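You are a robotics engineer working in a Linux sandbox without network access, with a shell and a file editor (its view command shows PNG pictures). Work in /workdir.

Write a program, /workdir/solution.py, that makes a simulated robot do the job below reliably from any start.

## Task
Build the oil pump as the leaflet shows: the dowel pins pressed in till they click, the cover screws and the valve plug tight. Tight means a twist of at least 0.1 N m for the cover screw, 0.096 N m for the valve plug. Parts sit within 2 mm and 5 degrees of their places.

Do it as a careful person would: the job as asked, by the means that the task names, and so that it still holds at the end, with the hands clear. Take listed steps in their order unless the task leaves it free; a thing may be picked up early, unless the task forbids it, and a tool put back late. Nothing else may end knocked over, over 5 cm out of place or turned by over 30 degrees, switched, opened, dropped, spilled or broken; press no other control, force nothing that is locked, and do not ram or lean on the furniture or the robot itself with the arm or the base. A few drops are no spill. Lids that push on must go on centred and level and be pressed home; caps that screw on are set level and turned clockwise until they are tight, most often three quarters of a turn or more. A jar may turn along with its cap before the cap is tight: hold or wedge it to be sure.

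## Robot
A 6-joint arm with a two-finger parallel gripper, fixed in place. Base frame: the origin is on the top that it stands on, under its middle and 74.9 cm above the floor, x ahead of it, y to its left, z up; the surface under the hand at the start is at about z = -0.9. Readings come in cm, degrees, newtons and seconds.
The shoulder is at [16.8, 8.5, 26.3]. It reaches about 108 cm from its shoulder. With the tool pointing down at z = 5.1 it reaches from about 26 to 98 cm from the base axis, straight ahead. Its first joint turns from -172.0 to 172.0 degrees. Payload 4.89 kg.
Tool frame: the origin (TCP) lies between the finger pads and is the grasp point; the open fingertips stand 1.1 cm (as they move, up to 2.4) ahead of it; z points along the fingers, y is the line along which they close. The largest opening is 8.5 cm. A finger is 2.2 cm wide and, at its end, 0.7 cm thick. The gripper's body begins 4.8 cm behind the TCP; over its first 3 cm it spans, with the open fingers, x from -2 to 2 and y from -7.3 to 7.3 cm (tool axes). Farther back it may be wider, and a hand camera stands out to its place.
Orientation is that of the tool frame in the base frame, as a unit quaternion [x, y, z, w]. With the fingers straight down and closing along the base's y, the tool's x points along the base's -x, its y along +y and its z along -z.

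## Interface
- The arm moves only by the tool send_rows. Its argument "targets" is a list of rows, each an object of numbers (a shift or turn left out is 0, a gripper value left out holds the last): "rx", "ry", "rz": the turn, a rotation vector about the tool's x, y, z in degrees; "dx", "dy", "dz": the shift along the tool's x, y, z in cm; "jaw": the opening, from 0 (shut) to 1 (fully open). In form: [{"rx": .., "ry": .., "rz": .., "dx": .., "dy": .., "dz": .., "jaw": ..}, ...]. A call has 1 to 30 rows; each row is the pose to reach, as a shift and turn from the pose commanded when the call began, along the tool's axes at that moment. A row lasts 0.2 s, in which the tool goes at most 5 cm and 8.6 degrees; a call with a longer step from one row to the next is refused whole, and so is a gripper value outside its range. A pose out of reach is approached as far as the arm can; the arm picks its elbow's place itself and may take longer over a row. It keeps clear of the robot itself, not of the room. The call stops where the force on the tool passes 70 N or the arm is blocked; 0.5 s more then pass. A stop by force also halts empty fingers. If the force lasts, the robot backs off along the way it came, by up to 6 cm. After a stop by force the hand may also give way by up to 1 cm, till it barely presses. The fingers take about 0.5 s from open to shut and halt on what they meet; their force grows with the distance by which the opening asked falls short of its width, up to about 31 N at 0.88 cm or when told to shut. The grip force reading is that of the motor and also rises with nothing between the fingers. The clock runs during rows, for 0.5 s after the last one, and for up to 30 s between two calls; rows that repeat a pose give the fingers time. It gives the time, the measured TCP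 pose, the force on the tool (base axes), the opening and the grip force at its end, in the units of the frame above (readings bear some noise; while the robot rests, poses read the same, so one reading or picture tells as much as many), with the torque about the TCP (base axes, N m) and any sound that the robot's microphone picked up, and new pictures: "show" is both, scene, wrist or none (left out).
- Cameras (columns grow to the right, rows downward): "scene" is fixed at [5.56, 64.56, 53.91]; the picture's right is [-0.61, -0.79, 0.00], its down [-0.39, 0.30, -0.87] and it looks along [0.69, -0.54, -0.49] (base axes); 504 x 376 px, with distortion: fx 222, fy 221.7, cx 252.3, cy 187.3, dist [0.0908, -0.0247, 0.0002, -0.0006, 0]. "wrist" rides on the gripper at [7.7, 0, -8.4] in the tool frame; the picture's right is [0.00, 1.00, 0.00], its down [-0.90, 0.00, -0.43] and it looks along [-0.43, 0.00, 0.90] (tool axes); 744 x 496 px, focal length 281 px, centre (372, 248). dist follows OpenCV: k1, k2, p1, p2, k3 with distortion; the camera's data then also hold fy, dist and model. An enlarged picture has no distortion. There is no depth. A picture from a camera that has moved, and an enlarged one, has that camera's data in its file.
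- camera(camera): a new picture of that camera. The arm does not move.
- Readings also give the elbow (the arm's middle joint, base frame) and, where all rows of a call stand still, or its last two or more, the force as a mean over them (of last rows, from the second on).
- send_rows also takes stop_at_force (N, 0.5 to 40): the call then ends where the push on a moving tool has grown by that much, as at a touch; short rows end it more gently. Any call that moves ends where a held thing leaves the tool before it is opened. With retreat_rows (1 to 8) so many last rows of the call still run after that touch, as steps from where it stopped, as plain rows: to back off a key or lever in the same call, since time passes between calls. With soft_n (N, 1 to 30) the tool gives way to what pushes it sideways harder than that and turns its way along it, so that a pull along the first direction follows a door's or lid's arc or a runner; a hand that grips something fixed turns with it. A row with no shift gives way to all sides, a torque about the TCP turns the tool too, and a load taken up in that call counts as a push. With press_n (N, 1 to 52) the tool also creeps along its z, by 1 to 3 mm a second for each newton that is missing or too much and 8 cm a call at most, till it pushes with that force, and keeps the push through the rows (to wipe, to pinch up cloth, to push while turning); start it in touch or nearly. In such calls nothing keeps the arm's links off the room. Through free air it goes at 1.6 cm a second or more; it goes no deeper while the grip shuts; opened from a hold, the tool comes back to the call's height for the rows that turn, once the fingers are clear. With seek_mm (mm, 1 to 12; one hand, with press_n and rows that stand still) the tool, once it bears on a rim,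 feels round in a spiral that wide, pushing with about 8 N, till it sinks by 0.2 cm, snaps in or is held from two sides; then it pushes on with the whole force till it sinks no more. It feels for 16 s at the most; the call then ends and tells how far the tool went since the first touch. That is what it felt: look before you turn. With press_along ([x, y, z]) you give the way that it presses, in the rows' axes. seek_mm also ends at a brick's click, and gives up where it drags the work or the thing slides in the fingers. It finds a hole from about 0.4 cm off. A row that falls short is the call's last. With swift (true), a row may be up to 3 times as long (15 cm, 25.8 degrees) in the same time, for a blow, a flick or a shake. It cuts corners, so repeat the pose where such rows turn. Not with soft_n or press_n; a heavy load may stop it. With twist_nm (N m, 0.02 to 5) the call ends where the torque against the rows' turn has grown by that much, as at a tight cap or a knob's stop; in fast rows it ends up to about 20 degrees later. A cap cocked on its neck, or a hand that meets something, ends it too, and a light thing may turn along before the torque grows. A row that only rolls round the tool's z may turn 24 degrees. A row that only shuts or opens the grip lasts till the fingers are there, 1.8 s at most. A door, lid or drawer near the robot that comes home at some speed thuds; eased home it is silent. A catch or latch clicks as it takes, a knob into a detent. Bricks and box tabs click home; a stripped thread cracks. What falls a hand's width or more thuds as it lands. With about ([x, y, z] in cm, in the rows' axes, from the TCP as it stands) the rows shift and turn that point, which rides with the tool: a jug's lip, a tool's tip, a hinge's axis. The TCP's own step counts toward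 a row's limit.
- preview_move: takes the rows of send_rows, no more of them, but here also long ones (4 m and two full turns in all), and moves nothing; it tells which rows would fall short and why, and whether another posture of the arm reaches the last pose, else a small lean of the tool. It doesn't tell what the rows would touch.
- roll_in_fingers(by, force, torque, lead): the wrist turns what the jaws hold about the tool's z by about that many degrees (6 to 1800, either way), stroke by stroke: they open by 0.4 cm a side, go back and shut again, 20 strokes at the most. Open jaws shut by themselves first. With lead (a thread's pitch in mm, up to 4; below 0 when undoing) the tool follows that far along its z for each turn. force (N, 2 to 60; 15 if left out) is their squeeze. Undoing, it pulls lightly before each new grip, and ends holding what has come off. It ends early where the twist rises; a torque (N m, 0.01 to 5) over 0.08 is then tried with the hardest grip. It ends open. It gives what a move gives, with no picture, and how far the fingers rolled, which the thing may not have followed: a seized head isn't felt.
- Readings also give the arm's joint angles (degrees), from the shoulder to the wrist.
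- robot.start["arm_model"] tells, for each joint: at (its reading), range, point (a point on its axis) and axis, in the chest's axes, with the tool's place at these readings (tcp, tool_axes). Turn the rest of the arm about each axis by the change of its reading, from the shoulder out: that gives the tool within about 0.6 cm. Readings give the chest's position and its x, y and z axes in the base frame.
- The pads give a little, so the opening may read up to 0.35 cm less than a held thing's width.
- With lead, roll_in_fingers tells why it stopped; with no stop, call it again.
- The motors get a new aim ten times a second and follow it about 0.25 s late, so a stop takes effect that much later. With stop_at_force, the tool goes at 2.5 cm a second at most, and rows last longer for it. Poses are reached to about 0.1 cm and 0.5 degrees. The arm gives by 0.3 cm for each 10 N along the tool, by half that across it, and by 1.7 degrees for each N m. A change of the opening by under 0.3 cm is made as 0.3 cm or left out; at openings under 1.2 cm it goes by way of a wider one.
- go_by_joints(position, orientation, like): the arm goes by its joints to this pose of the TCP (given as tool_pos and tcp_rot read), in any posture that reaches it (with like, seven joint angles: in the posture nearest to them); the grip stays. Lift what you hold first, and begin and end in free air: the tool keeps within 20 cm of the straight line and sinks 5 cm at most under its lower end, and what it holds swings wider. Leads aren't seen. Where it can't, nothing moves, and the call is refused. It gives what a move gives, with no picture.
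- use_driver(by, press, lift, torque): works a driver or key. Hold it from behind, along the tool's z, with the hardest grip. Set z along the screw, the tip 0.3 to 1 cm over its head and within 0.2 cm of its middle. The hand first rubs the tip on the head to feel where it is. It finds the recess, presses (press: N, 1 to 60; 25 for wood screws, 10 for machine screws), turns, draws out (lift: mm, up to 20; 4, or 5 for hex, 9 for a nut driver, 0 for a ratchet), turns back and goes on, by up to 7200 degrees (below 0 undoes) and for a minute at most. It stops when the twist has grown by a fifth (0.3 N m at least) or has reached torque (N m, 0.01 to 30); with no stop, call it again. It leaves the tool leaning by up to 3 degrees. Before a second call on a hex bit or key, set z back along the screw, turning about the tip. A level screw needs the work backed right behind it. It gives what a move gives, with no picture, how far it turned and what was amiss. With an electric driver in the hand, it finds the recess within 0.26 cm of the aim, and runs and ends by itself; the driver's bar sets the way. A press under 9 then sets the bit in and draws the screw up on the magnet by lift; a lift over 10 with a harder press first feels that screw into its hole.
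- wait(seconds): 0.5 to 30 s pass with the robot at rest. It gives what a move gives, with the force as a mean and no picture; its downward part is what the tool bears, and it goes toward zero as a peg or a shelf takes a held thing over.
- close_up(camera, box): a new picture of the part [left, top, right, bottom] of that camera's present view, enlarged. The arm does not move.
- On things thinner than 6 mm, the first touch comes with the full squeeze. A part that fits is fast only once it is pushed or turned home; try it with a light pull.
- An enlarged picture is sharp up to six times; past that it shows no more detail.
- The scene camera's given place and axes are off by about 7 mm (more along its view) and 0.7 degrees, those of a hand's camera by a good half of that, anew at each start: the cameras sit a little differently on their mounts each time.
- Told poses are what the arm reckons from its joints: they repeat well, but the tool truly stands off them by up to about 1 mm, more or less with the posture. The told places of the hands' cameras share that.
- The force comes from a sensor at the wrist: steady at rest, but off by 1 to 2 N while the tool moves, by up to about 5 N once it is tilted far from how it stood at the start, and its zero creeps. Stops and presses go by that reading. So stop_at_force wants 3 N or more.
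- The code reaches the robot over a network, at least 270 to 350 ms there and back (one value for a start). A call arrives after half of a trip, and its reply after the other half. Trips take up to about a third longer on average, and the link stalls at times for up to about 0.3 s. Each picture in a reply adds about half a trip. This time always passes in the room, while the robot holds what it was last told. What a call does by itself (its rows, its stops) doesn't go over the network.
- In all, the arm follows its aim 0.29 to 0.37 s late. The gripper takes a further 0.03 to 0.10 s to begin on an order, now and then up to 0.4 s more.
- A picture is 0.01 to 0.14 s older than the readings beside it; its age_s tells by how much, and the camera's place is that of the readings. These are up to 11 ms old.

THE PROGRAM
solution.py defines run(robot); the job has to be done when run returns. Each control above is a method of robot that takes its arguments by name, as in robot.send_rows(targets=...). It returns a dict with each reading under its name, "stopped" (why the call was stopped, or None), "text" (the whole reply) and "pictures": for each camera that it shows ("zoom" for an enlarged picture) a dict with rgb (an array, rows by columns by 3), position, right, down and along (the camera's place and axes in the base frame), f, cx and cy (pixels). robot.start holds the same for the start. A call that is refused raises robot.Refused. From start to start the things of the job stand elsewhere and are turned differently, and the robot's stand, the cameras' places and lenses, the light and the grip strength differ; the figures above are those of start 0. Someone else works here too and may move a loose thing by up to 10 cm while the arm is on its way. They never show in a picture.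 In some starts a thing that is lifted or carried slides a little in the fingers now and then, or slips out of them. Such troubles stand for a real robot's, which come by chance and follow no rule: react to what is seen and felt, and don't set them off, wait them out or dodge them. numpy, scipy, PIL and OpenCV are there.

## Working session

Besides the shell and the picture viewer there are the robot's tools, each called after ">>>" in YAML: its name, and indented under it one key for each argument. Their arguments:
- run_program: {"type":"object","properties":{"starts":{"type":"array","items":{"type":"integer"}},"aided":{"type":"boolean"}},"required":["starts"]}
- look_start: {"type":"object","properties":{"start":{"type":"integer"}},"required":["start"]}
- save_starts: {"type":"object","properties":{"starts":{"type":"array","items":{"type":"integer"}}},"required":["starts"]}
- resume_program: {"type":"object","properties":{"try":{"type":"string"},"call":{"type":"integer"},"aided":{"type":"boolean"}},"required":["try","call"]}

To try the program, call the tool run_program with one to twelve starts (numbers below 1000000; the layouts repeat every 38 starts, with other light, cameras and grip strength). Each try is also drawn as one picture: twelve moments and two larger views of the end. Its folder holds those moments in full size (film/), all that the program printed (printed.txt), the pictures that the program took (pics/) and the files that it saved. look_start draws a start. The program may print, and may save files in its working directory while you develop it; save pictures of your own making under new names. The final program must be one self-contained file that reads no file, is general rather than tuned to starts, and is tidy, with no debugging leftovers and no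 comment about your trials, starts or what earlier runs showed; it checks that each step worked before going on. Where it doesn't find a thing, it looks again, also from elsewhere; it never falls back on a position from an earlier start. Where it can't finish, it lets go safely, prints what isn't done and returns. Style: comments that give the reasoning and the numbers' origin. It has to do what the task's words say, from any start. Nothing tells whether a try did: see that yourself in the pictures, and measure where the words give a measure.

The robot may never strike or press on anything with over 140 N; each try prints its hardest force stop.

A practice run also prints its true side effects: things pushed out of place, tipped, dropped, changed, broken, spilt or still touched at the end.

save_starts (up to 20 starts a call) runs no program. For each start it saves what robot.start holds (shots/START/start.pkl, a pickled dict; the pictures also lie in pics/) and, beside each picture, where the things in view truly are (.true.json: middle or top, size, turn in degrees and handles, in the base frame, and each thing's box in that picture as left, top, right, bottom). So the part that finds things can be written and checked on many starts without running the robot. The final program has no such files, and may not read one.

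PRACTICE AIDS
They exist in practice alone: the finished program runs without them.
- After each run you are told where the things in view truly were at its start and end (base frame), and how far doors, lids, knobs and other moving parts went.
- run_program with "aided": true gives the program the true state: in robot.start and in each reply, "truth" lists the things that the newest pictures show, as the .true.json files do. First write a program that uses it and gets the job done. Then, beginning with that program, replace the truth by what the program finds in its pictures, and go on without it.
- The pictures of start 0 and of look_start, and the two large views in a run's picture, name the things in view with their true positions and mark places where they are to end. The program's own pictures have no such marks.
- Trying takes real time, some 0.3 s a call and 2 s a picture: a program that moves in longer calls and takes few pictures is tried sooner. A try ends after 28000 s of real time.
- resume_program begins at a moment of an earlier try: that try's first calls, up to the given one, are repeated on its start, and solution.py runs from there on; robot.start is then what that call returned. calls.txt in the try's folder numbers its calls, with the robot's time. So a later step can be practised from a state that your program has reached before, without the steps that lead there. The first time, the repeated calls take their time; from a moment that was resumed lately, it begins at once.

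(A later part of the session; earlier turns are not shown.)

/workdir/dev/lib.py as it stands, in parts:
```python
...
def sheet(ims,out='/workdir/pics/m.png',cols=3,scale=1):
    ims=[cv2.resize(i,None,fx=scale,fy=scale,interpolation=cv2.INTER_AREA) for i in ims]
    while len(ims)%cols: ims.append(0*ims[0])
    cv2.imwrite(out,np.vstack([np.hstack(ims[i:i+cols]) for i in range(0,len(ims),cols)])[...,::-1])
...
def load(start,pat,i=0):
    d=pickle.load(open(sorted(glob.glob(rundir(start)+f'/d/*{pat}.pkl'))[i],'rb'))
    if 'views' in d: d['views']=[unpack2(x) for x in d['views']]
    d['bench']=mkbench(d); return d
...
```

```bash
cd /workdir; cat src/52_match.py src/55_survey.py
```

```text
# ------------------------------------------------------------------------------------------------
# Recognising things
# ------------------------------------------------------------------------------------------------

# Close pictures show about 0.6 to 0.9 of a true thing's edges, and up to 0.4 of a wrong one's.
SURE, LIKELY = 0.55, 0.42


def search_scale(kind):
    """Pixels per cm at which a kind is searched for."""
    return float(np.clip(17 / kind.shape.size, 4.5, 15))


@functools.lru_cache(maxsize=None)
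def attitudes_of(kind, tilts):
    """Rotations that cover these tilts in steps of three pixels, each with the height at which the
    thing's origin then is over what it rests on."""
    def angles(span, radius):
        return np.linspace(0, span, max(1, round(np.radians(span) * radius * search_scale(kind) / 3)),
                           endpoint=False)

    rotations = [turn(UP, yaw) @ turn(Y, tilt) @ turn(UP, spin)
                 for tilt in tilts for spin in angles(kind.period, kind.shape.girth * (0.6 if tilt % 180 else 1))
                 for yaw in angles(0 if tilt % 180 == 0 else 180 if kind.flips and tilt == 90 else 360,
                                   kind.shape.size)]
    return [(rotation, -carried(rotation, kind.shape.corners)[:, 2].min()) for rotation in rotations]


def freedom_of(kind):
    return LEVEL_FREEDOM if not kind.grips else FULL_FREEDOM if kind.period else ROUND_FREEDOM


def best_fit(kind, views, spot, reach, grounds, tilts=None, least=0.0):
    """The (agreement, pose) of a kind that rests on one of these heights within reach of the spot.
    What scores under least in the coarse search is not looked at closely."""
    attitudes = attitudes_of(kind, tilts or kind.tilts)
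    middle = np.mean(grounds) + np.mean([height for _, height in attitudes])
    attitudes = [(rotation, np.add(grounds, height - middle)) for rotation, height in attitudes]
    scale = search_scale(kind)
    found = search(kind.shape, views, shift(spot[0], spot[1], middle), reach, scale, attitudes, keep=4)
    fits = [(0.0, found[0][1])]
    for score, pose in found:
        if score > max(least, 0.85 * found[0][0]):
            pose = refine(kind.shape, views, pose, freedom_of(kind), np.geomspace(2 / scale, 0.04, 5))
            fits.append((agreement(kind.shape, views, pose), pose))
    return max(fits, key=lambda fit: fit[0])


def block_near(kind, views, centre, reach):
    """The (agreement, pose) of a wooden block within reach of a level frame on the bench."""
    spins = [(turn(UP, yaw), [0.0]) for yaw in range(0, min(kind.period, 180), 5)]
    _, rough = search(kind.shape, views, centre, reach, 2, spins)[0]
    return best_fit(kind, views, place_of(rough), 3, [place_of(centre)[2]])


def seated_fit(kind, shape, views, pose):
    """The (agreement, pose) of a part that is at the pose or stands up to 2 cm proud of it."""
    spins = [(rotation, np.arange(-0.6, 2.01, 0.1)) for rotation, _ in attitudes_of(kind, (0,))]
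    found = [pose] + [pose for _, pose in search(shape, views, pose, 0.4, 2 * search_scale(kind), spins, keep=2)]
    found = [refine(shape, views, pose, freedom_of(kind), stiffness=5) for pose in found]
    return max(((agreement(shape, views, pose), pose) for pose in found), key=lambda fit: fit[0])


def slid_poses(kind, view, tool, inner):
    """A coarse search for a held thing among the slides and swivels that the pads allow."""
    def steps(reach, size):
        return np.arange(-(reach // size), reach // size + 1) * size

    shape, scale = kind.shape, min(30, 3.5 * search_scale(kind))
    facing = TopView(view, frame(place_of(tool @ inner), view.pose[:3, :3]), 2 * shape.size + 2, scale)
    responses, found = facing.responses(), []
    sight = place_of(inner - CAMERA) * (1, 0, 1)  # along it, a slide shows only as a change of size
    reach, swing = 0.7 + 0.25 * shape.size, 45 / shape.size
    slides = np.array([frame(across * np.cross(Y, unit(sight)) + along * unit(sight))
                       for across in steps(reach, 2 / scale)
                       for along in steps(reach, 2 / scale * length(sight) / shape.size)])
    for swivel, spin in itertools.product(
            steps(swing, np.degrees(2.5 / scale / shape.size)),
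            steps(min(kind.period / 2, swing), np.degrees(3 / scale / shape.girth))):
        turned = frame(place_of(inner), (turn(Y, swivel) @ inner @ turn(UP, spin))[:3, :3])
        points, ways, weights = shape.template(tool @ turned, view.eye)
        poses = tool @ slides @ turned
        pixels, directions = facing.strokes(poses, points, ways)
        columns, rows = np.moveaxis(np.clip(np.rint(pixels).astype(int), 0, 2 * facing.half), -1, 0)
        shown = np.maximum(facing.usable[rows, columns] @ weights, 0.5 * weights.sum())
        scores = responses[directions, rows, columns] @ weights / shown - 0.03 * length(place_of(slides))
        found += [(scores[k], poses[k]) for k in np.argsort(scores)[-5:]]
    return [pose for _, pose in distinct(found, 12, 0.3, 15 / shape.size)]


def in_fingers(kind, view, tool, inner):
    """The (agreement, pose) of a held thing. Of two fits that are about as good, the one that has
    slid less is taken."""
    def merit(fit):
        slid = 0.1 * apart(fit[1], was) + 0.004 * angle_between(axis_of(fit[1]), axis_of(was))
        return fit[0] - slid + 0.03 * (fit[1] is poses[0])

    was, (x, y, z) = tool @ inner, inner[:3, :3]  # the tool's axes in the thing's frame
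    play = np.array([np.r_[y, 0 * y], np.r_[0 * x, x], np.r_[0 * z, z]]
                    + [FULL_FREEDOM[2]] * bool(kind.period))
    poses = [was] + [refine(kind.shape, [view], pose, play, np.geomspace(0.2, 0.05, 8), stiffness=2)
                     for pose in slid_poses(kind, view, tool, inner)]
    poses = [refine(kind.shape, [view], pose, freedom_of(kind), stiffness=ONE_VIEW) for pose in poses]
    return max(((agreement(kind.shape, [view], pose), pose) for pose in poses), key=merit)


def rests_on(terrain, kind, pose):
    """Whether a pose is possible: neither sunk into what is there nor hovering over it."""
    corners = carried(pose, kind.shape.corners)
    core = corners + 0.3 * (corners.mean(0) - corners) * (1, 1, 0)
    return np.percentile(core[:, 2] - terrain.height(core), 10) > -0.35 and terrain.gap(corners) < 0.6


def in_sight(view, points, terrain):
    """Which of the points the picture shows, with nothing known in between."""
    ways = unit(view.eye - points)
    seen = view.shows(points)
    for along in np.geomspace(0.25, 30, 18):
        ahead = points + along * ways
        seen &= ahead[..., 2] > terrain.height(ahead)
    return seen


def views_on(views, spot, terrain, count=4):
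    """The views that show a spot best: unhindered, large and from different directions."""
    around = spot + np.c_[np.vstack([circle(0.3, count=4), circle(0.7, count=8)]), np.zeros(12)]
    around = around[around[:, 2] > terrain.height(around)] if terrain.gap(spot[None]) > 0 else spot[None]
    shares = np.array([in_sight(view, np.vstack([around, spot]), terrain).mean() for view in views])
    merits = {view: 2 * share + 0.4 * np.log(view.scale_at(spot))
              for view, share in zip(views, shares) if share > 0.6 * shares.max()}
    chosen = []
    while merits and len(chosen) < count:
        chosen.append(max(merits, key=lambda view: merits[view] + min(
            [angle_between(view.eye - spot, other.eye - spot) for other in chosen] + [45]) / 60))
        del merits[chosen[-1]]
    return chosen


def strange_spots(views, bench, centre, reach):
    """Places within reach (x, y) of a level frame where the views show edges of all directions that
    belong to no known thing, the most striking first."""
    terrain = bench.terrain(0)
    xs, ys = np.meshgrid(*(np.arange(-r, r, 0.25) for r in reach))
    points = carried(centre, np.dstack([xs, ys, 0 * xs]))
    points[..., 2] = terrain.height(points) + 0.6
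    total = count = 0
    for view in views:
        scale = view.focal / (view.eye[2] - bench.floor)
        known = np.zeros(view.usable.shape, np.uint8)
        for thing in bench.things:
            edges = carried(thing.pose, thing.kind.shape.edges(thing.pose, view.eye)[0])
            for pixel in view.project(edges[view.shows(edges)]):
                cv2.circle(known, np.rint(pixel).astype(int), round(0.2 * scale), 1, -1)
            if thing.kind is LEAFLET or (thing.kind.grips and not thing.fitted):
                for solid in thing.solids():
                    view.paint(known, solid, 1)
        field = edge_field(view.rgb, view.usable > known, max(0.9, scale / 25))
        size, real, imaginary = cv2.split(cv2.blur(cv2.blur(np.float32(np.dstack(
            [np.abs(field), field.real, field.imag])), (round(1.3 * scale),) * 2), (round(scale),) * 2))
        seen = in_sight(view, points, terrain)
        total += seen * np.sqrt(view.sample(size - np.hypot(real, imaginary), points).clip(0))
        count += seen
    score = ndimage.gaussian_filter(total / (count + 0.5), 1) ** 2
    score -= np.median(score[count > 0])  # what the camera's grain gives everywhere
    score[length((points - place_of(bench.pump))[..., :2]) < 2.3] = 0  # the ports in the pocket
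    return [points[spot] for spot in peaks(score, 13, 0.05)]


def tint_of(views, pose):
    """How much bluer than red the middle of a thing is, as a logarithm."""
    points = carried(pose, np.outer(np.linspace(-0.6, 0.8, 15), UP))[None]
    red, _, blue = np.median(np.vstack([view.sample(view.rgb, points)[0] for view in views]), 0) + 5
    return np.log(blue / red)


# ------------------------------------------------------------------------------------------------
# Finding things
# ------------------------------------------------------------------------------------------------

def is_blue(rgb):
    red, green, blue = np.moveaxis(rgb, -1, 0)
    return (blue > 1.4 * red + 6) & (blue > 1.15 * green)


def is_red(rgb):
    red, green, blue = np.moveaxis(rgb, -1, 0)
    return (red > 1.7 * green + 6) & (green < 1.45 * blue + 10)


def peaks(values, spacing, least):
    """The (row, column) of each local maximum, the highest first."""
    spots = np.argwhere((values == ndimage.maximum_filter(values, spacing)) & (values > least))
    found = []
    for spot in sorted(map(tuple, spots), key=lambda spot: -values[spot]):
        if all(length(np.subtract(spot, other)) > spacing / 2 for other in found):
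            found.append(spot)
    return found


def patches(views, z, has_colour, width):
    """Places on a level where the views agree on a patch of a colour about so wide. What has that
    colour at another height, like the leaflet's drawings, falls elsewhere in each view."""
    tops = [TopView(view, shift(45, 0, z), (65, 100), 2) for view in views]
    votes = sum(has_colour(top.rgb) & top.usable for top in tops)
    share = (votes / np.maximum(sum(top.usable for top in tops), 2)) ** 2
    share = ndimage.gaussian_filter(share, 0.6 * width)
    return [tops[0].points[spot] for spot in peaks(share, int(2 * width), 0.04)]


def leaflet_in(views, side):
    """The leaflet's likeliest pose on the +y side of a level frame: the one whose outline has bright
    paper inside and something darker outside."""
    sheet = turn(X, 90 - LEAFLET_LEAN) @ shift(y=15)
    rim = np.vstack([np.linspace(a, b, 10)[1:-1] for a, b in
                     zip(rectangle(2, 2), np.roll(rectangle(2, 2), 1, 0))])
    inside, outside = (carried(sheet, np.c_[rim * (21 + by, 15 + by), 0 * rim[:, 0]]) for by in (-1.3, 1.3))
    places = np.array([shift(x, y) for x in np.arange(-30, 40, 1.25) for y in np.arange(10, 55, 1.25)])
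    papers = [np.log(np.float32(ndimage.grey_closing(view.rgb.min(2), 9)) + 15) for view in views]
    best = []
    for yaw in range(-45, 46, 3):
        poses, score = side @ places @ turn(UP, yaw), 0
        for view, paper in zip(views, papers):
            within, without = carried(poses, inside), carried(poses, outside)
            contrast = view.sample(paper, within) - view.sample(paper, without)
            score += (np.tanh(3 * contrast) * view.shows(within) * view.shows(without)).mean(1)
        best.append((score.max(), poses[score.argmax()]))
    return max(best, key=lambda item: item[0])[1]


class Scout:
    """Finds the things on the bench and keeps the bench's list of them up to date."""

    def __init__(self, rover):
        self.rover, self.bench = rover, rover.bench
        self.bench_tint = 0.0

    @property
    def work_area(self):
        return self.bench.pump @ shift(5, 0, -PUMP_HEIGHT)

    def survey(self):
        """Works its way down: each step finds the things that the next must keep clear of."""
        views = self.find_pump() + self.find_leaflet()
        self.bench.unseen = 11.0  # the screwdriver in its stand
        self.calibrate()
        sharp = self.overview(1)
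        red, _, blue = np.median([view.rgb[::20, ::20] for view in sharp], (0, 1, 2)) + 5
        self.bench_tint = np.log(blue / red)
        self.find_fixtures(sharp, views)
        self.bench.unseen = 7.0  # the inner rotor on end; this stays, as parts may be moved
        self.sort_out(sharp, self.work_area, (55, 36))

    def find_pump(self):
        """Looks out for the blue base plate and checks each such patch against the pump's edges."""
        wide, ahead = [], heading(place_of(self.rover.arm.pose))
        for radius, azimuths in (52, (0, -25, 25)), (66, (55, 18, -18, -55)), (45, (-100, 100)):
            for azimuth in np.add(ahead, azimuths):
                with suppress(Setback):
                    self.rover.overlook(polar(radius, azimuth, 52), polar(radius + 8, azimuth),
                                        [azimuth + 180])
                    wide.append(self.rover.wide_view())
            for spot in patches(wide, self.bench.floor, is_blue, 12)[:3]:
                with suppress(Setback):
                    guess = frame(spot + (0, 0, PUMP_HEIGHT - 0.5))
                    views = self.rover.views_of(spot, 12, 2, 48.0)
                    spins = [(turn(UP, yaw), [0.0]) for yaw in range(0, 360, 4)]
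                    score, pose = search(PUMP.shape, views, guess, 8, 2.5, spins)[0]
                    if score > 0.3:
                        self.bench.add(PUMP, pose)
                        return wide
        raise Setback("the pump body was not found")

    def find_leaflet(self):
        """The leaflet is the one tall thing near. It faces the worker, who reads the plate's label
        from -y, so the other side of the pump is looked at first."""
        for quarter in 0, 90, -90, 180:
            side = self.bench.pump @ shift(z=-PUMP_HEIGHT) @ turn(UP, quarter)
            views = []
            for x in -12, 22, 5:
                with suppress(Setback):
                    self.rover.overlook(carried(side, (x, -2, 48)), carried(side, (5, 33, 12)),
                                        heading(side[:3, 1]) + np.arange(0, 360, 45))
                    views.append(self.rover.wide_view())
                if len(views) > 1:
                    pose = refine(LEAFLET.shape, views, leaflet_in(views, side), LEVEL_FREEDOM[:3], (1.5, 1, 0.7))
                    if agreement(LEAFLET.shape, views, pose, 0.8) > 0.5:
                        self.bench.add(LEAFLET, pose)
                        return views
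        raise Setback("the leaflet was not found")

    def calibrate(self):
        """Fits the camera's mount and the pump's pose together, to pictures that differ in
        direction, distance and roll and that have the pump off their middle."""
        pump, = self.bench.all(PUMP)
        views = []
        for distance, aside in (42.0, -5), (20.0, 22), (22.0, -22), (16.0, 3), (18.0, -12), (17.0, 12), (40.0, 5):
            views = self.rover.views_of(carried(pump.pose, (2.5, 0, 0.8)), 6, 1, distance, views,
                                        aside=aside)
        spins = [(turn(UP, yaw), [0.0]) for yaw in np.arange(-6, 6.1, 1.5)]
        apparent = [search(PUMP_FACE, [view], pump.pose, 2.5, 10, spins)[0][1] for view in views]
        apparent = [refine(PUMP_FACE, [view], pose, LEVEL_FREEDOM, (0.3, 0.2, 0.12))
                    for view, pose in zip(views, apparent)]
        marks = np.array(SCREW_HOLES + DOWEL_HOLES + [VALVE_MOUTH])

        def misses(change):
            pose = nudged(pump.pose, np.r_[0, 0, change[6:]])
            return np.r_[np.ravel([view.project(carried(pose, marks), nudged(view.pose, change))
                                   - view.project(carried(seen, marks))
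                                   for view, seen in zip(views, apparent)]), 3 * change[:6]]

        change = least_squares(misses, np.zeros(10), loss="soft_l1", f_scale=2).x
        for view in views:
            view.remount(nudged(self.rover.mount, change))
        pose = refine(PUMP_FACE, views, nudged(pump.pose, np.r_[0, 0, change[6:]]), LEVEL_FREEDOM,
                      (0.1, 0.06, 0.05, 0.04, 0.04, 0.04), stiffness=0.01, with_mount=True)
        if agreement(PUMP_FACE, views, pose) < LIKELY:
            raise Setback("the pump's edges do not agree between the pictures")
        pump.pose, self.rover.mount = pose, np.linalg.inv(views[0].told) @ views[0].pose
        self.bench.floor = place_of(pose)[2] - PUMP_HEIGHT

    def overview(self, spread):
        """Six sharp pictures from round the work area, so that every nook shows in some of them."""
        area, views = self.work_area, []
        for x, y in spread * np.array([(-27, -10), (-27, 12), (0, 12), (27, 12), (27, -10), (0, -14)]):
            with suppress(Setback):
                self.rover.overlook(carried(area, (x, y, 44)), carried(area, (0.7 * x, y * (1 - 1 / spread), 0)),
                                    heading(area[:3, 1]) + np.array([0, 180]))
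                views.append(self.rover.sharp_view())
        return views

    def find_fixtures(self, views, wide):
        floor = self.bench.floor
        for kind in ROTOR_BLOCK, SCREW_BLOCK:
            self.bench.add(kind, block_near(kind, views, self.work_area, (45, 25))[1])
        fits = [best_fit(STAND, views, spot, 3, [floor])  # under the screwdriver's red cap
                for spot in patches(views, floor + 9.5, is_red, 3)[:8]]
        if not fits:
            raise Setback("the screwdriver was not found")
        self.bench.add(STAND, max(fits, key=lambda fit: fit[0])[1])
        _, driver = self.driver_in_stand(views)
        self.bench.add(DRIVER, driver)
        for spot in patches(views + wide, floor + 11.5, is_red, 12):  # the tub's red lid
            if all(length((spot - place_of(thing.pose))[:2]) > 15 for thing in self.bench.things):
                self.bench.add(TUB, shift(spot[0], spot[1], floor))

    def driver_in_stand(self, views):
        hole = carried(self.bench.pose_of(STAND), (0, 0, STAND_HEIGHT - STAND_DEPTH))
        return best_fit(DRIVER, views, hole, 1, [hole[2]], (0,))

    def follow_stand(self):
        """Finds the stand anew, as it is loose too, and the screwdriver if that is missing and in it."""
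        stand, = self.bench.all(STAND)
        views = self.rover.views_of(place_of(stand.pose), 12, 3, 32.0, without=[stand])
        merit, pose = block_near(STAND, views, stand.pose, 12)
        if merit > agreement(STAND.shape, views, stand.pose):
            stand.pose = pose
        if DRIVER in self.missing():
            merit, pose = self.driver_in_stand(views)
            if merit > LIKELY:
                self.bench.add(DRIVER, pose)

    def missing(self):
        return [kind for kind, count in WANTED.items() if len(self.bench.all(kind)) < count]

    def recognise(self, kinds, views, spot, reach, terrain, odd=False):
        """The (merit, kind, pose) that fits best near the spot, going by edges and by colour."""
        grounds = terrain.height(spot + np.c_[np.vstack([circle(0.5), circle(1.3)]), np.zeros(80)])
        grounds = np.unique(grounds[grounds <= max(spot[2], grounds.min())].round(1))
        fits = []
        for kind in kinds:
            tilts = kind.odd_tilts if odd else kind.tilts
            merit, pose = best_fit(kind, views, spot, reach or kind.shape.size + 0.2, grounds, tilts, 0.25)
            tint = tint_of(views, pose) - self.bench_tint
            off_colour = max(kind.tints[0] - tint, tint - kind.tints[1], 0)
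            fits.append((merit * np.exp(-(off_colour / 0.3) ** 2) * rests_on(terrain, kind, pose), kind, pose))
        return max(fits, key=lambda fit: fit[0])

    def sort_out(self, views, centre, reach):
        """Takes a close look at whatever the views show that may be a missing part."""
        def known(spot, things):
            return any(thing.covers(spot, 0.4) for thing in things if thing.kind.grips and not thing.fitted)

        terrain, guesses = self.bench.terrain(0), {}
        for spot in strange_spots(views, self.bench, centre, reach)[:40]:
            best = views_on(views, spot, terrain)
            if len(best) > 1 and not known(spot, [guess for guess in guesses if guesses[guess] > LIKELY]):
                merit, kind, pose = self.recognise(self.missing(), best, spot, None, terrain)
                guesses[Thing(kind, pose) if merit > 0.25 else Thing(INNER_ROTOR, frame(spot))] = merit
        in_vain = []
        for guess in sorted(guesses, key=guesses.get, reverse=True):
            spot = place_of(guess.pose)
            if not self.missing() or len(in_vain) == 6:
                break
            if not known(spot, self.bench.things) and all(length(spot - other) > 1.5 for other in in_vain):
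                with suppress(Setback):
                    if not self.examine(spot, guess.kind.shape.size):
                        in_vain.append(spot)

    def examine(self, spot, size):
        views, terrain = self.rover.views_of(spot, size + 0.5), self.bench.terrain(0)
        fits = [self.recognise(self.missing(), views, spot, None, terrain)]
        if fits[0][0] < SURE:
            fits.append(self.recognise(self.missing(), views, spot, None, terrain, odd=True))
        merit, kind, pose = max(fits, key=lambda fit: fit[0])
        return merit > LIKELY and self.bench.add(kind, pose)

    def find(self, kind, near=None):
        """A loose thing of the kind. If none is known, looks round the place where it was last,
        then over the whole bench, and behind the things that may hide it."""
        def look_round(spot):
            self.sort_out(self.rover.views_of(spot, 11, 5, 30.0), frame(spot), (16, 16))

        def look_over(spread):
            self.sort_out(self.overview(spread), self.work_area, (55 * spread, 36 * spread))

        looks = [(self.follow_stand,)] * (kind is DRIVER) + [(look_round, near)] * (near is not None)
        looks += [(look_round, carried(self.bench.pump, (2.5, 0, -3))), (look_over, 1)]
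        looks += [(look_round, place_of(thing.pose)) for thing in self.bench.all(STAND, ROTOR_BLOCK)]
        for look, *where in looks + [(look_over, 1.4)]:
            if not self.bench.loose(kind):
                with suppress(Setback):
                    look(*where)
        if not self.bench.loose(kind):
            raise Lost(f"no {kind.name} was found")
        return self.bench.loose(kind)[-1]

    def locate(self, thing):
        """Measures a thing's pose from close by; false if it is no longer there."""
        kind, spot = thing.kind, place_of(thing.pose)
        views = self.rover.views_of(spot, kind.shape.size + 0.5, without=[thing])
        terrain = self.bench.terrain(0, [thing])
        pose = refine(thing.shape, views, thing.pose, freedom_of(kind))
        fits = [(agreement(thing.shape, views, pose), kind, pose)]
        fits += [self.recognise([kind], views, spot, 2.0, terrain, odd) for odd in (False, True)]
        merit, _, pose = max(fits, key=lambda fit: fit[0])
        if merit > LIKELY:
            thing.pose = pose
        return merit > LIKELY
```

```bash
cd /workdir; cat dev/lib.py dev/sum.sh dev/v1.py dev/h1.py dev/h4.py; ls runs; df -h . | tail -1; grep -n "tighten" runs/039_start406/log.txt
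```

```text
import pickle,time,sys,glob,json,os
for f in sorted(glob.glob('/workdir/src/*.py')): exec(compile(open(f).read(),f,'exec'))
np.set_printoptions(precision=2,suppress=True,linewidth=170)
def draw(view,shape,pose,im=None,col=(255,0,0),r=14):
    im=(255*(view.rgb/255.)**.75).astype(np.uint8) if im is None else im
    for u in view.project(carried(pose,shape.edges(pose,view.eye)[0])):
        if abs(u).max()<4000: cv2.circle(im,(int(u[0]*16),int(u[1]*16)),r,col,-1,cv2.LINE_AA,4)
    return im
def sheet(ims,out='/workdir/pics/m.png',cols=3,scale=1):
    ims=[cv2.resize(i,None,fx=scale,fy=scale,interpolation=cv2.INTER_AREA) for i in ims]
    while len(ims)%cols: ims.append(0*ims[0])
    cv2.imwrite(out,np.vstack([np.hstack(ims[i:i+cols]) for i in range(0,len(ims),cols)])[...,::-1])
def unpack(d,mount):
    T=d['told']; v=View(dict(rgb=d['rgb'],position=T[:3,3],right=T[:3,0],down=T[:3,1],along=T[:3,2],f=d['focal'],cx=d['centre'][0]+.5,cy=d['centre'][1]+.5),mount); v.usable=d['usable']; return v
def survey_data(start):
    d=pickle.load(open(sorted(glob.glob(f'/workdir/runs/*_start{start}/survey.pkl'))[-1],'rb'))
    for k in('wide','front','sharp'): d[k]=[unpack(x,d['mount']) for x in d[k]]
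    return d
def rundir(start): return sorted(glob.glob(f'/workdir/runs/*_start{start}'))[-1] if not isinstance(start,str) else '/workdir/runs/'+start
def pic(f):
    p=json.load(open(f[:-4]+'.json')); p['rgb']=cv2.imread(f)[...,::-1]; return p
def pics(start,kind='zoom'): return sorted(glob.glob(rundir(start)+f'/pics/*_{kind}.png'),key=lambda f:int(os.path.basename(f).split('_')[0]))
def crop(v,shape,p,w,size=(460,340)):
    im=(255*(v.rgb/255.)**.75).astype(np.uint8); c=v.project(place_of(p)); s=size[0]/(w*v.scale_at(place_of(p)))
    M=np.array([[s,0,size[0]/2-s*c[0]],[0,s,size[1]/2-s*c[1]]]); im=cv2.warpAffine(im,M,size,flags=cv2.INTER_CUBIC)
    if shape:
        for u in v.project(carried(p,shape.edges(p,v.eye)[0]))@M[:,:2].T+M[:,2]: cv2.circle(im,(int(u[0]*16),int(u[1]*16)),10,(255,0,0),-1,cv2.LINE_AA,4)
    return im
KINDS={k.name:k for k in list(globals().values()) if isinstance(k,Kind)}
def unpack2(d):
    return unpack(d|dict(rgb=cv2.imdecode(d['rgb'],1),usable=cv2.imdecode(d['usable'],0)),d['mount'])
def mkbench(d):
    b=Bench(); b.floor=d['floor']; b.unseen=d['unseen']
    for n,p,f in d['things']: b.add(KINDS[n],p).fitted=f
    return b
def load(start,pat,i=0):
    d=pickle.load(open(sorted(glob.glob(rundir(start)+f'/d/*{pat}.pkl'))[i],'rb'))
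    if 'views' in d: d['views']=[unpack2(x) for x in d['views']]
    d['bench']=mkbench(d); return d
def hand_case(run,n):
    d=load(run,f'{int(n):04d}_hand'); v=d['views'][0]
    d['opening']=float([l for l in open(rundir(run)+'/log.txt') if l.startswith(f'[{int(n)} ') and 'in hand' in l][0].split()[-1])
    v.usable[:]=1
    for o,a,b in hand_parts(d['opening'])[:-2]: v.paint(v.usable,carried(d['tool'],prism(o,(a-.05,b+.05))),0)
    return d
# compact digest of run logs
for d in "$@"; do echo "== $d"; grep -E "SETBACK|CRASH|Error|END|NOTHING|stroke|laid|press_on|False 0|still missing \['|thud|crack" $d/log.txt | cut -c1-150; done
exec(open('/workdir/dev/lib.py').read())
ims=[]
for run,pat in [a.split(':') for a in sys.argv[2:]]:
    d=load(run,pat); k=KINDS[d['kind']]
    for v in d['views']: ims.append(crop(v,k.shape,d['pose'],float(sys.argv[1])))
sheet(ims)
exec(open('/workdir/dev/lib.py').read())
run=sys.argv[1]; ims=[]
for n in sys.argv[2:]:
    d=load(run,f'{int(n):04d}_hand'); k=KINDS[d['kind']]; v=d['views'][0]
    ims.append(draw(v,k.shape,d['tool']@d['inner'],r=20))
sheet([cv2.resize(i,(496,330),interpolation=cv2.INTER_AREA) for i in ims])
exec(open('/workdir/dev/lib.py').read())
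ims=[]
for n in sys.argv[2:]:
    d=hand_case(sys.argv[1],n); k=KINDS[d['kind']]; v=d['views'][0]; T=d['tool']
    m,p=in_fingers(k,v,T,d['inner']); print(n,round(m,2),place_of(inverse(T)@p),carried(inverse(T)@p,-4.75*UP)); best=(0,)
    for s in np.arange(-1.6,.7,.3):
        q=moved(p,s*unit(place_of(p)-v.eye)); x,y,z=(inverse(T)@q)[:3,:3]; ac=np.cross(y,unit(carried(inverse(q),v.eye)))
        play=np.array([np.r_[y,0*y],np.r_[0*x,ac],np.r_[0*y,y],np.r_[x,0*x],FULL_FREEDOM[2]])
        q=refine(k.shape,[v],q,play,np.geomspace(.25,.04,8)); a=agreement(k.shape,[v],q); best=max(best,(a,s,q))
        print(f'   {s:.1f} {a:.2f}',place_of(inverse(T)@q),carried(inverse(T)@q,-4.75*UP))
    im=draw(v,k.shape,p,r=10); im[...,2]+=np.uint8(50*(v.usable==0)); ims+=[im[130:,122:622]]
sheet(ims,cols=2,scale=1.3)
003_start5
004_start0
005_start0
006_start11
007_start1
007_start2
007_start23
007_start3
007_start31
007_start61
008_start0
009_start0
010_start0
011_start0
012_start0
013_start0
014_start0
015_start0
016_start0
017_start0
018_start0
019_start0
020_start0
020_start38
020_start76
021_start0
022_start0
023_start0
024_start0
025_start0
026_start0
027_start39
027_start43
028_start39
029_start43
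030_start43
031_start39
031_start40
031_start51
031_start58
031_start64
031_start75
032_start0
032_start13
032_start26
032_start75
033_start0
033_start1
033_start26
034_start1
035_start13
035_start20
035_start37
035_start5
036_start37
037_start37
038_start37
039_start380
039_start382
039_start384
039_start393
039_start394
039_start400
039_start406
039_start417
040_start394
/dev/vda        252G  3.9G   78G   5% /
111:[707 971] STEP tightening the cover screws
177:[1085 1985] STEP tightening the cover screws
```

```bash
cd /workdir; sed -n 111,230p runs/039_start406/log.txt | cut -c1-170; ls runs/039_start406/ runs/039_start406/pics | head -30
```

```text
[707 971] STEP tightening the cover screws
[718 983]  locate screwdriver True 0.64 [18.06 16.42 -0.4 ] t0.2 h25 y50.6 moved 0.13
[720 983]  grasp w3.2 open4.7 lean0 tilt0 cam-0.0 tipmid [0.  0.  1.4]
[724 991]    hover [ 0.   -0.04 -0.03] 0.73
[731 1006]    in hand [-0.02  0.03  0.13] [-1.  1.  0.] 0.76 3.16
[731 1006]    mark [0.   0.04 0.02] 0.72
[733 1066]    ! 663.0 None [-0.07  3.71 10.28] t178.0 h32 y-108.5 F[0.6, 1.0, -0.4] Tz0.02 o3.16 
[738 1071]    in hand [ 0.01 -0.    0.03] [0. 0. 1.] 0.77 3.16
[738 1071]    mark [0.01 0.04 0.06] 0.72
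[740 1122]    ! 733.0 None [-0.11  3.69 10.08] t177.6 h37 y-115.5 F[0.3, 1.0, -0.2] Tz0.02 o3.16 
[745 1128]    in hand [-0.02 -0.02 -0.05] [0. 0. 0.] 0.77 3.16
[745 1128]    mark [-0.    0.04  0.07] 0.73
[747 1183]    ! 702.0 None [-0.04  3.76  9.84] t177.6 h42 y-113.6 F[0.3, 0.8, -0.9] Tz0.03 o3.16 
[752 1189]    in hand [0.02 0.02 0.03] [0. 0. 0.] 0.77 3.16
[752 1189]    mark [-0.02  0.03  0.03] 0.72
[754 1216]    ! 63.0 the twist has grown [-0.08  3.75  9.33] t178.9 h86 y-28.7 F[0.1, 0.9, 1.6] Tz0.02 o3.16 
[759 1223]    in hand [ 0.01 -0.   -0.03] [ 0. -0. -0.] 0.79 3.16
[759 1223]    mark [-0.05  0.02 -0.04] 0.73
[761 1288]    ! 735.0 None [-3.19 -2.33 10.18] t177.3 h63 y-98.7 F[0.7, 1.7, -0.4] Tz0.02 o3.16 
[766 1293]    in hand [-0.01 -0.04 -0.05] [ 0.  0. -4.] 0.79 3.16
[766 1293]    mark [-0.05  0.02 -0.01] 0.70
[768 1346]    ! 751.0 None [-3.25 -2.32 10.03] t177.4 h50 y-117.4 F[0.6, 1.3, -0.4] Tz0.02 o3.16 
[773 1352]    in hand [0.04 0.01 0.02] [-0.  0. -1.] 0.78 3.16
[773 1352]    mark [-0.03  0.03 -0.03] 0.72
[775 1408]    ! 679.0 the twist has grown [-3.19 -2.34  9.27] t177.4 h66 y-101.9 F[0.5, 1.5, 1.7] Tz-0.31 o3.12 
[780 1414]    in hand [-0.    0.01  0.02] [-0. -0. -4.] 0.79 3.12
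[780 1414]    mark [-0.    0.   -0.02] 0.70
[782 1480]    ! 642.0 None [ 3.05 -2.28 10.  ] t177.5 h67 y-104.7 F[0.2, 1.5, -0.3] Tz0.0 o3.12 
[787 1486]    in hand [ 0.01  0.01 -0.26] [ 0.  1. -1.] 0.78 3.12
[787 1486]    mark [-0.02  0.   -0.03] 0.69
[789 1540]    ! 733.0 None [ 3.1  -2.43  9.54] t177.1 h76 y-104.3 F[0.8, 1.2, -0.7] Tz0.02 o3.12 
[794 1546]    in hand [-0.08 -0.01 -0.22] [-0. -0.  1.] 0.77 3.12
[794 1546]    mark [-0.03 -0.01  0.01] 0.70
[796 1604]    ! 872.0 the twist has grown [ 3.05 -2.31  8.77] t177.7 h82 y-81.0 F[1.2, 2.8, 2.6] Tz-0.29 o3.08 
[812 1627]    in hand [ 0.07 -0.04 -1.18] [-0. -1. -1.] 0.86 3.08
[812 1627]    mark [0.02 0.08 0.04] 0.67
[814 1630]    in hand [0.   0.   0.02] [ 0. -0. -0.] 0.84 3.08
[814 1630]    mark [0.02 0.09 0.03] 0.65
[816 1639]    feel False [-0.   -0.   -0.04] F[0.3, 1.2, 3.5] Tz0.03 o3.08 
[827 1653]  locate screwdriver False 0.05 [18.08 16.42 -0.43] t0.2 h-50 y50.9 moved 0.00
[851 1686] sort_out (16, 16) ['screwdriver']
[860 1699]  examine [ 6.6 -3.6 -4.6] [(0.0, 'screwdriver'), (0.0, 'screwdriver')] NOTHING
[869 1711]  examine [ 6.  -0.2 -1.6] [(0.0, 'screwdriver'), (0.0, 'screwdriver')] NOTHING
[878 1724]  examine [  2.3 -13.6  -5.4] [(0.0, 'screwdriver'), (0.0, 'screwdriver')] NOTHING
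[887 1735]  examine [  9.8 -13.6  -5.4] [(0.0, 'screwdriver'), (0.18, 'screwdriver')] NOTHING
[887 1735]   still missing ['screwdriver']
[949 1775] sort_out (55, 36) ['screwdriver']
[958 1796]  examine [ 6.5 -3.7 -4.6] [(0.0, 'screwdriver'), (0.0, 'screwdriver')] NOTHING
[967 1808]  examine [-15.8   1.8  -2.6] [(0.0, 'screwdriver'), (0.0, 'screwdriver')] NOTHING
[978 1822]  examine [27.5  1.3 -3.8] [(0.0, 'screwdriver'), (0.0, 'screwdriver')] NOTHING
[987 1833]  examine [32.2 -3.5 -3.8] [(0.0, 'screwdriver'), (0.0, 'screwdriver')] NOTHING
[996 1847]  examine [ 6.2  0.3 -1.6] [(0.0, 'screwdriver'), (0.18, 'screwdriver')] NOTHING
[1005 1861]  examine [-17.8 -29.   -5.4] [(0.0, 'screwdriver'), (0.0, 'screwdriver')] NOTHING
[1005 1861]   still missing ['screwdriver']
[1020 1881] sort_out (16, 16) ['screwdriver']
[1029 1893]  examine [-11.8 -13.7  -4.7] [(0.56, 'screwdriver')] [-11.77 -13.93  -4.75] t83.8 h-44 y45.2
[1029 1893]   still missing []
[1038 1903]  locate screwdriver True 0.58 [-11.77 -13.91  -4.73] t83.9 h-44 y45.4 moved 0.02
[1047 1914]  locate screwdriver True 0.59 [-11.77 -13.9   -4.71] t83.5 h-44 y45.0 moved 0.03
[1050 1914]  grasp w3.4 open4.9 lean30 tilt54 cam0.8 tipmid [ 0.02 -0.15  1.  ]
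[1054 1926]    hover [ 0.04 -0.02 -0.05] 0.66
[1070 1956]    in hand [-0.11 -0.    0.07] [-2. -1. -3.] 0.73 3.35
[1070 1956]    mark [-0.02  0.13 -0.07] 0.71
[1072 1965]    feel False [ 0.01 -0.02 -0.  ] F[0.3, 2.3, 4.4] Tz-0.05 o3.35 
[1083 1980]  locate screwdriver False 0.08 [18.06 16.39 -0.46] t0.1 h-87 y45.0 moved 0.00
[1083 1980] SETBACK the screwdriver is not back in its stand
[1085 1985] STEP tightening the cover screws
[1109 2013] sort_out (16, 16) ['screwdriver']
[1118 2025]  examine [ 6.9 -3.6 -4.6] [(0.0, 'screwdriver'), (0.0, 'screwdriver')] NOTHING
[1127 2036]  examine [  9.5 -13.7  -5.4] [(0.0, 'screwdriver'), (0.0, 'screwdriver')] NOTHING
[1136 2047]  examine [  2.  -13.6  -5.4] [(0.0, 'screwdriver'), (0.0, 'screwdriver')] NOTHING
[1145 2059]  examine [-11.2   6.5  -5.4] [(0.0, 'screwdriver'), (0.0, 'screwdriver')] NOTHING
[1145 2059]   still missing ['screwdriver']
[1193 2096] sort_out (55, 36) ['screwdriver']
[1202 2118]  examine [36.5  8.  -5. ] [(0.57, 'screwdriver')] [36.52  7.87 -4.79] t83.0 h153 y-118.8
[1202 2118]   still missing []
[1211 2129]  locate screwdriver True 0.58 [36.57  7.87 -4.8 ] t83.3 h153 y-118.6 moved 0.05
[1220 2140]  locate screwdriver True 0.57 [36.55  7.86 -4.76] t83.1 h153 y-118.6 moved 0.04
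[1222 2140]  grasp w3.4 open4.9 lean30 tilt54 cam0.8 tipmid [0.   0.25 1.24]
[1226 2152]    hover [-0.04  0.1  -0.09] 0.59
[1244 2178]    in hand [ 0.02  0.01 -0.  ] [-0.  0. -0.] 0.74 3.35
[1244 2178]    mark [0.01 0.08 0.05] 0.77
[1246 2187]    feel False [-0.01 -0.02 -0.08] F[1.5, -0.3, 2.4] Tz-0.05 o3.35 
[1257 2200]  locate screwdriver True 0.59 [17.9  16.46 -0.43] t1.1 h139 y-121.0 moved 0.09
[1266 2212]  seated cover screw 0.80 [0.01 3.81 0.  ] t1.3 h-0 y0.0
[1275 2224]  seated cover screw 0.68 [-3.15 -2.19  0.  ] t1.2 h-3 y0.0
[1284 2235]  seated cover screw 0.77 [ 3.11 -2.18 -0.01] t2.2 h-131 y-0.0
[1284 2235] STEP the relief plunger
[1293 2246]  locate relief plunger True 0.69 [  9.45 -14.95  -5.07] t2.1 h-141 y-84.7 moved 0.04
[1296 2246]  grasp w1.4 open2.9 lean0 tilt2 cam-0.0 tipmid [ 0.    0.   -0.05]
[1300 2259]    hover [-0.03  0.04  0.01] 0.76
[1307 2270]    in hand [ 0.03  0.   -0.04] [-1.  1.  0.] 0.85 1.4
[1307 2270]    mark [ 0.04  0.03 -0.03] 0.80
[1309 2275]    feel False [-0.   -0.03  0.33] F[1.5, 1.5, 0.0] Tz0.04 o1.4 
[1320 2285]  seated relief plunger 0.93 [ 8.09 -0.03 -3.31] t0.4 h-72 y-0.0
[1320 2285] STEP the relief spring
[1329 2296]  locate relief spring True 0.87 [  1.66 -14.78  -4.95] t0.2 h-5 y-84.7 moved 0.09
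[1331 2296]  grasp w1.18 open2.7 lean0 tilt0 cam-0.0 tipmid [0.   0.   0.16]
[1335 2305]    hover [ 0.03  0.05 -0.01] 0.91
[1342 2316]    in hand [ 0.02 -0.01  0.01] [-0.  1.  0.] 0.83 1.16
[1342 2316]    mark [ 0.02  0.02 -0.04] 0.80
[1344 2322]    feel False [-0.01 -0.    0.05] F[1.2, 1.2, 0.4] Tz0.04 o1.16 
[1355 2334]  seated relief spring 0.81 [ 8.24 -0.04 -1.2 ] t2.2 h175 y-0.0
[1355 2334] STEP the valve plug
[1364 2344]  locate valve plug True 0.74 [ 23.79 -16.09  -4.98] t0.3 h138 y-47.8 moved 0.05
[1366 2344]  grasp w1.9 open3.4 lean0 tilt0 cam0.0 tipmid [0.   0.   0.25]
[1370 2354]    hover [-0.02  0.07 -0.  ] 0.88
[1377 2366]    in hand [-0.05 -0.   -0.05] [-0. -0. -1.] 0.80 1.88
[1377 2366]    mark [ 0.03  0.03 -0.02] 0.80
[1379 2370]    feel True [0.02 0.02 0.06] F[2.1, 1.5, 0.6] Tz0.03 o1.88 
[1390 2383]  seated valve plug 0.73 [ 8.05 -0.    1.5 ] t0.8 h-25 y-0.8
[1394 2392]    hover [0.04 0.03 0.  ] 0.89
[1397 2403]    roll 120  [ 8.14 -0.01  4.  ]  F[-0.1, 4.7, 1.7] Tz0.05 o1.88 
[1401 2415]    roll 120  [ 8.08 -0.03  3.91]  F[0.8, 5.5, 1.9] Tz0.05 o1.88 
[1405 2428]    roll 120  [ 8.11 -0.03  3.89]  F[-0.2, 5.1, 1.4] Tz0.04 o1.88 
[1409 2440]    roll 120  [ 8.1  -0.04  3.85]  F[-0.2, 5.5, 1.1] Tz0.04 o1.88 
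[1413 2456]    roll 120  [8.1  0.   3.78] t17 F[0.4, 5.0, 1.5] Tz0.05 o1.88 
[1417 2468]    roll 120  [ 8.13 -0.03  3.74]  F[0.2, 5.7, 0.8] Tz0.04 o1.88 
[1421 2481]    roll 120  [ 8.12 -0.04  3.68]  F[0.6, 4.9, 0.2] Tz0.05 o1.88 
[1425 2496]    roll 120  [ 8.1  -0.03  3.63]  F[0.2, 5.6, 1.1] Tz0.05 o1.88 
runs/039_start406/:
calls.txt
d
film
film.png
log.txt
pics
printed.txt
solution.py

runs/039_start406/pics:
000_scene.json
000_scene.png
000_wrist.json
000_wrist.png
005_wrist.json
005_wrist.png
060_wrist.json
060_wrist.png
063_zoom.json
063_zoom.png
067_zoom.json
067_zoom.png
070_wrist.json
070_wrist.png
074_wrist.json
074_wrist.png
077_zoom.json
077_zoom.png
082_zoom.json
```

```bash
cd /workdir; grep -nE "^ *(81[5-9]|82[0-2]|107[1-8])[ .:]" runs/039_start406/calls.txt | cut -c1-260; sed -n 815,818p runs/039_start406/calls.txt | cut -c1-200; cat > dev/v2.py <<'E'
exec(open('/workdir/dev/lib.py').read())
ims=[]
for run,pat in [a.split(':') for a in sys.argv[1:]]:
    d=load(run,pat)
    for v in d['views']: ims.append(cv2.resize((255*(v.rgb/255.)**.75).astype(np.uint8),(496,330),interpolation=cv2.INTER_AREA))
sheet(ims)
E
python dev/v2.py 039_start406:0827_locate 039_start406:1083_locate 039_start406:0814_hand 039_start406:1070_hand 039_start406:1244_hand
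```

```text
815:815 1632.7 s send_rows
816:816 1639.2 s send_rows
817:817 1640.7 s send_rows
818:818 1642.8 s send_rows
819:819 1643.2 s preview_move
820:820 1645.2 s send_rows
821:821 1645.6 s close_up
822:822 1646.1 s preview_move
1071:1071 1958.5 s send_rows
1072:1072 1965.0 s send_rows
1073:1073 1967.5 s send_rows
1074:1074 1969.5 s send_rows
1075:1075 1970.0 s preview_move
1076:1076 1972.2 s send_rows
1077:1077 1972.5 s close_up
1078:1078 1973.0 s preview_move
815 1632.7 s send_rows
816 1639.2 s send_rows
817 1640.7 s send_rows
818 1642.8 s send_rows
```

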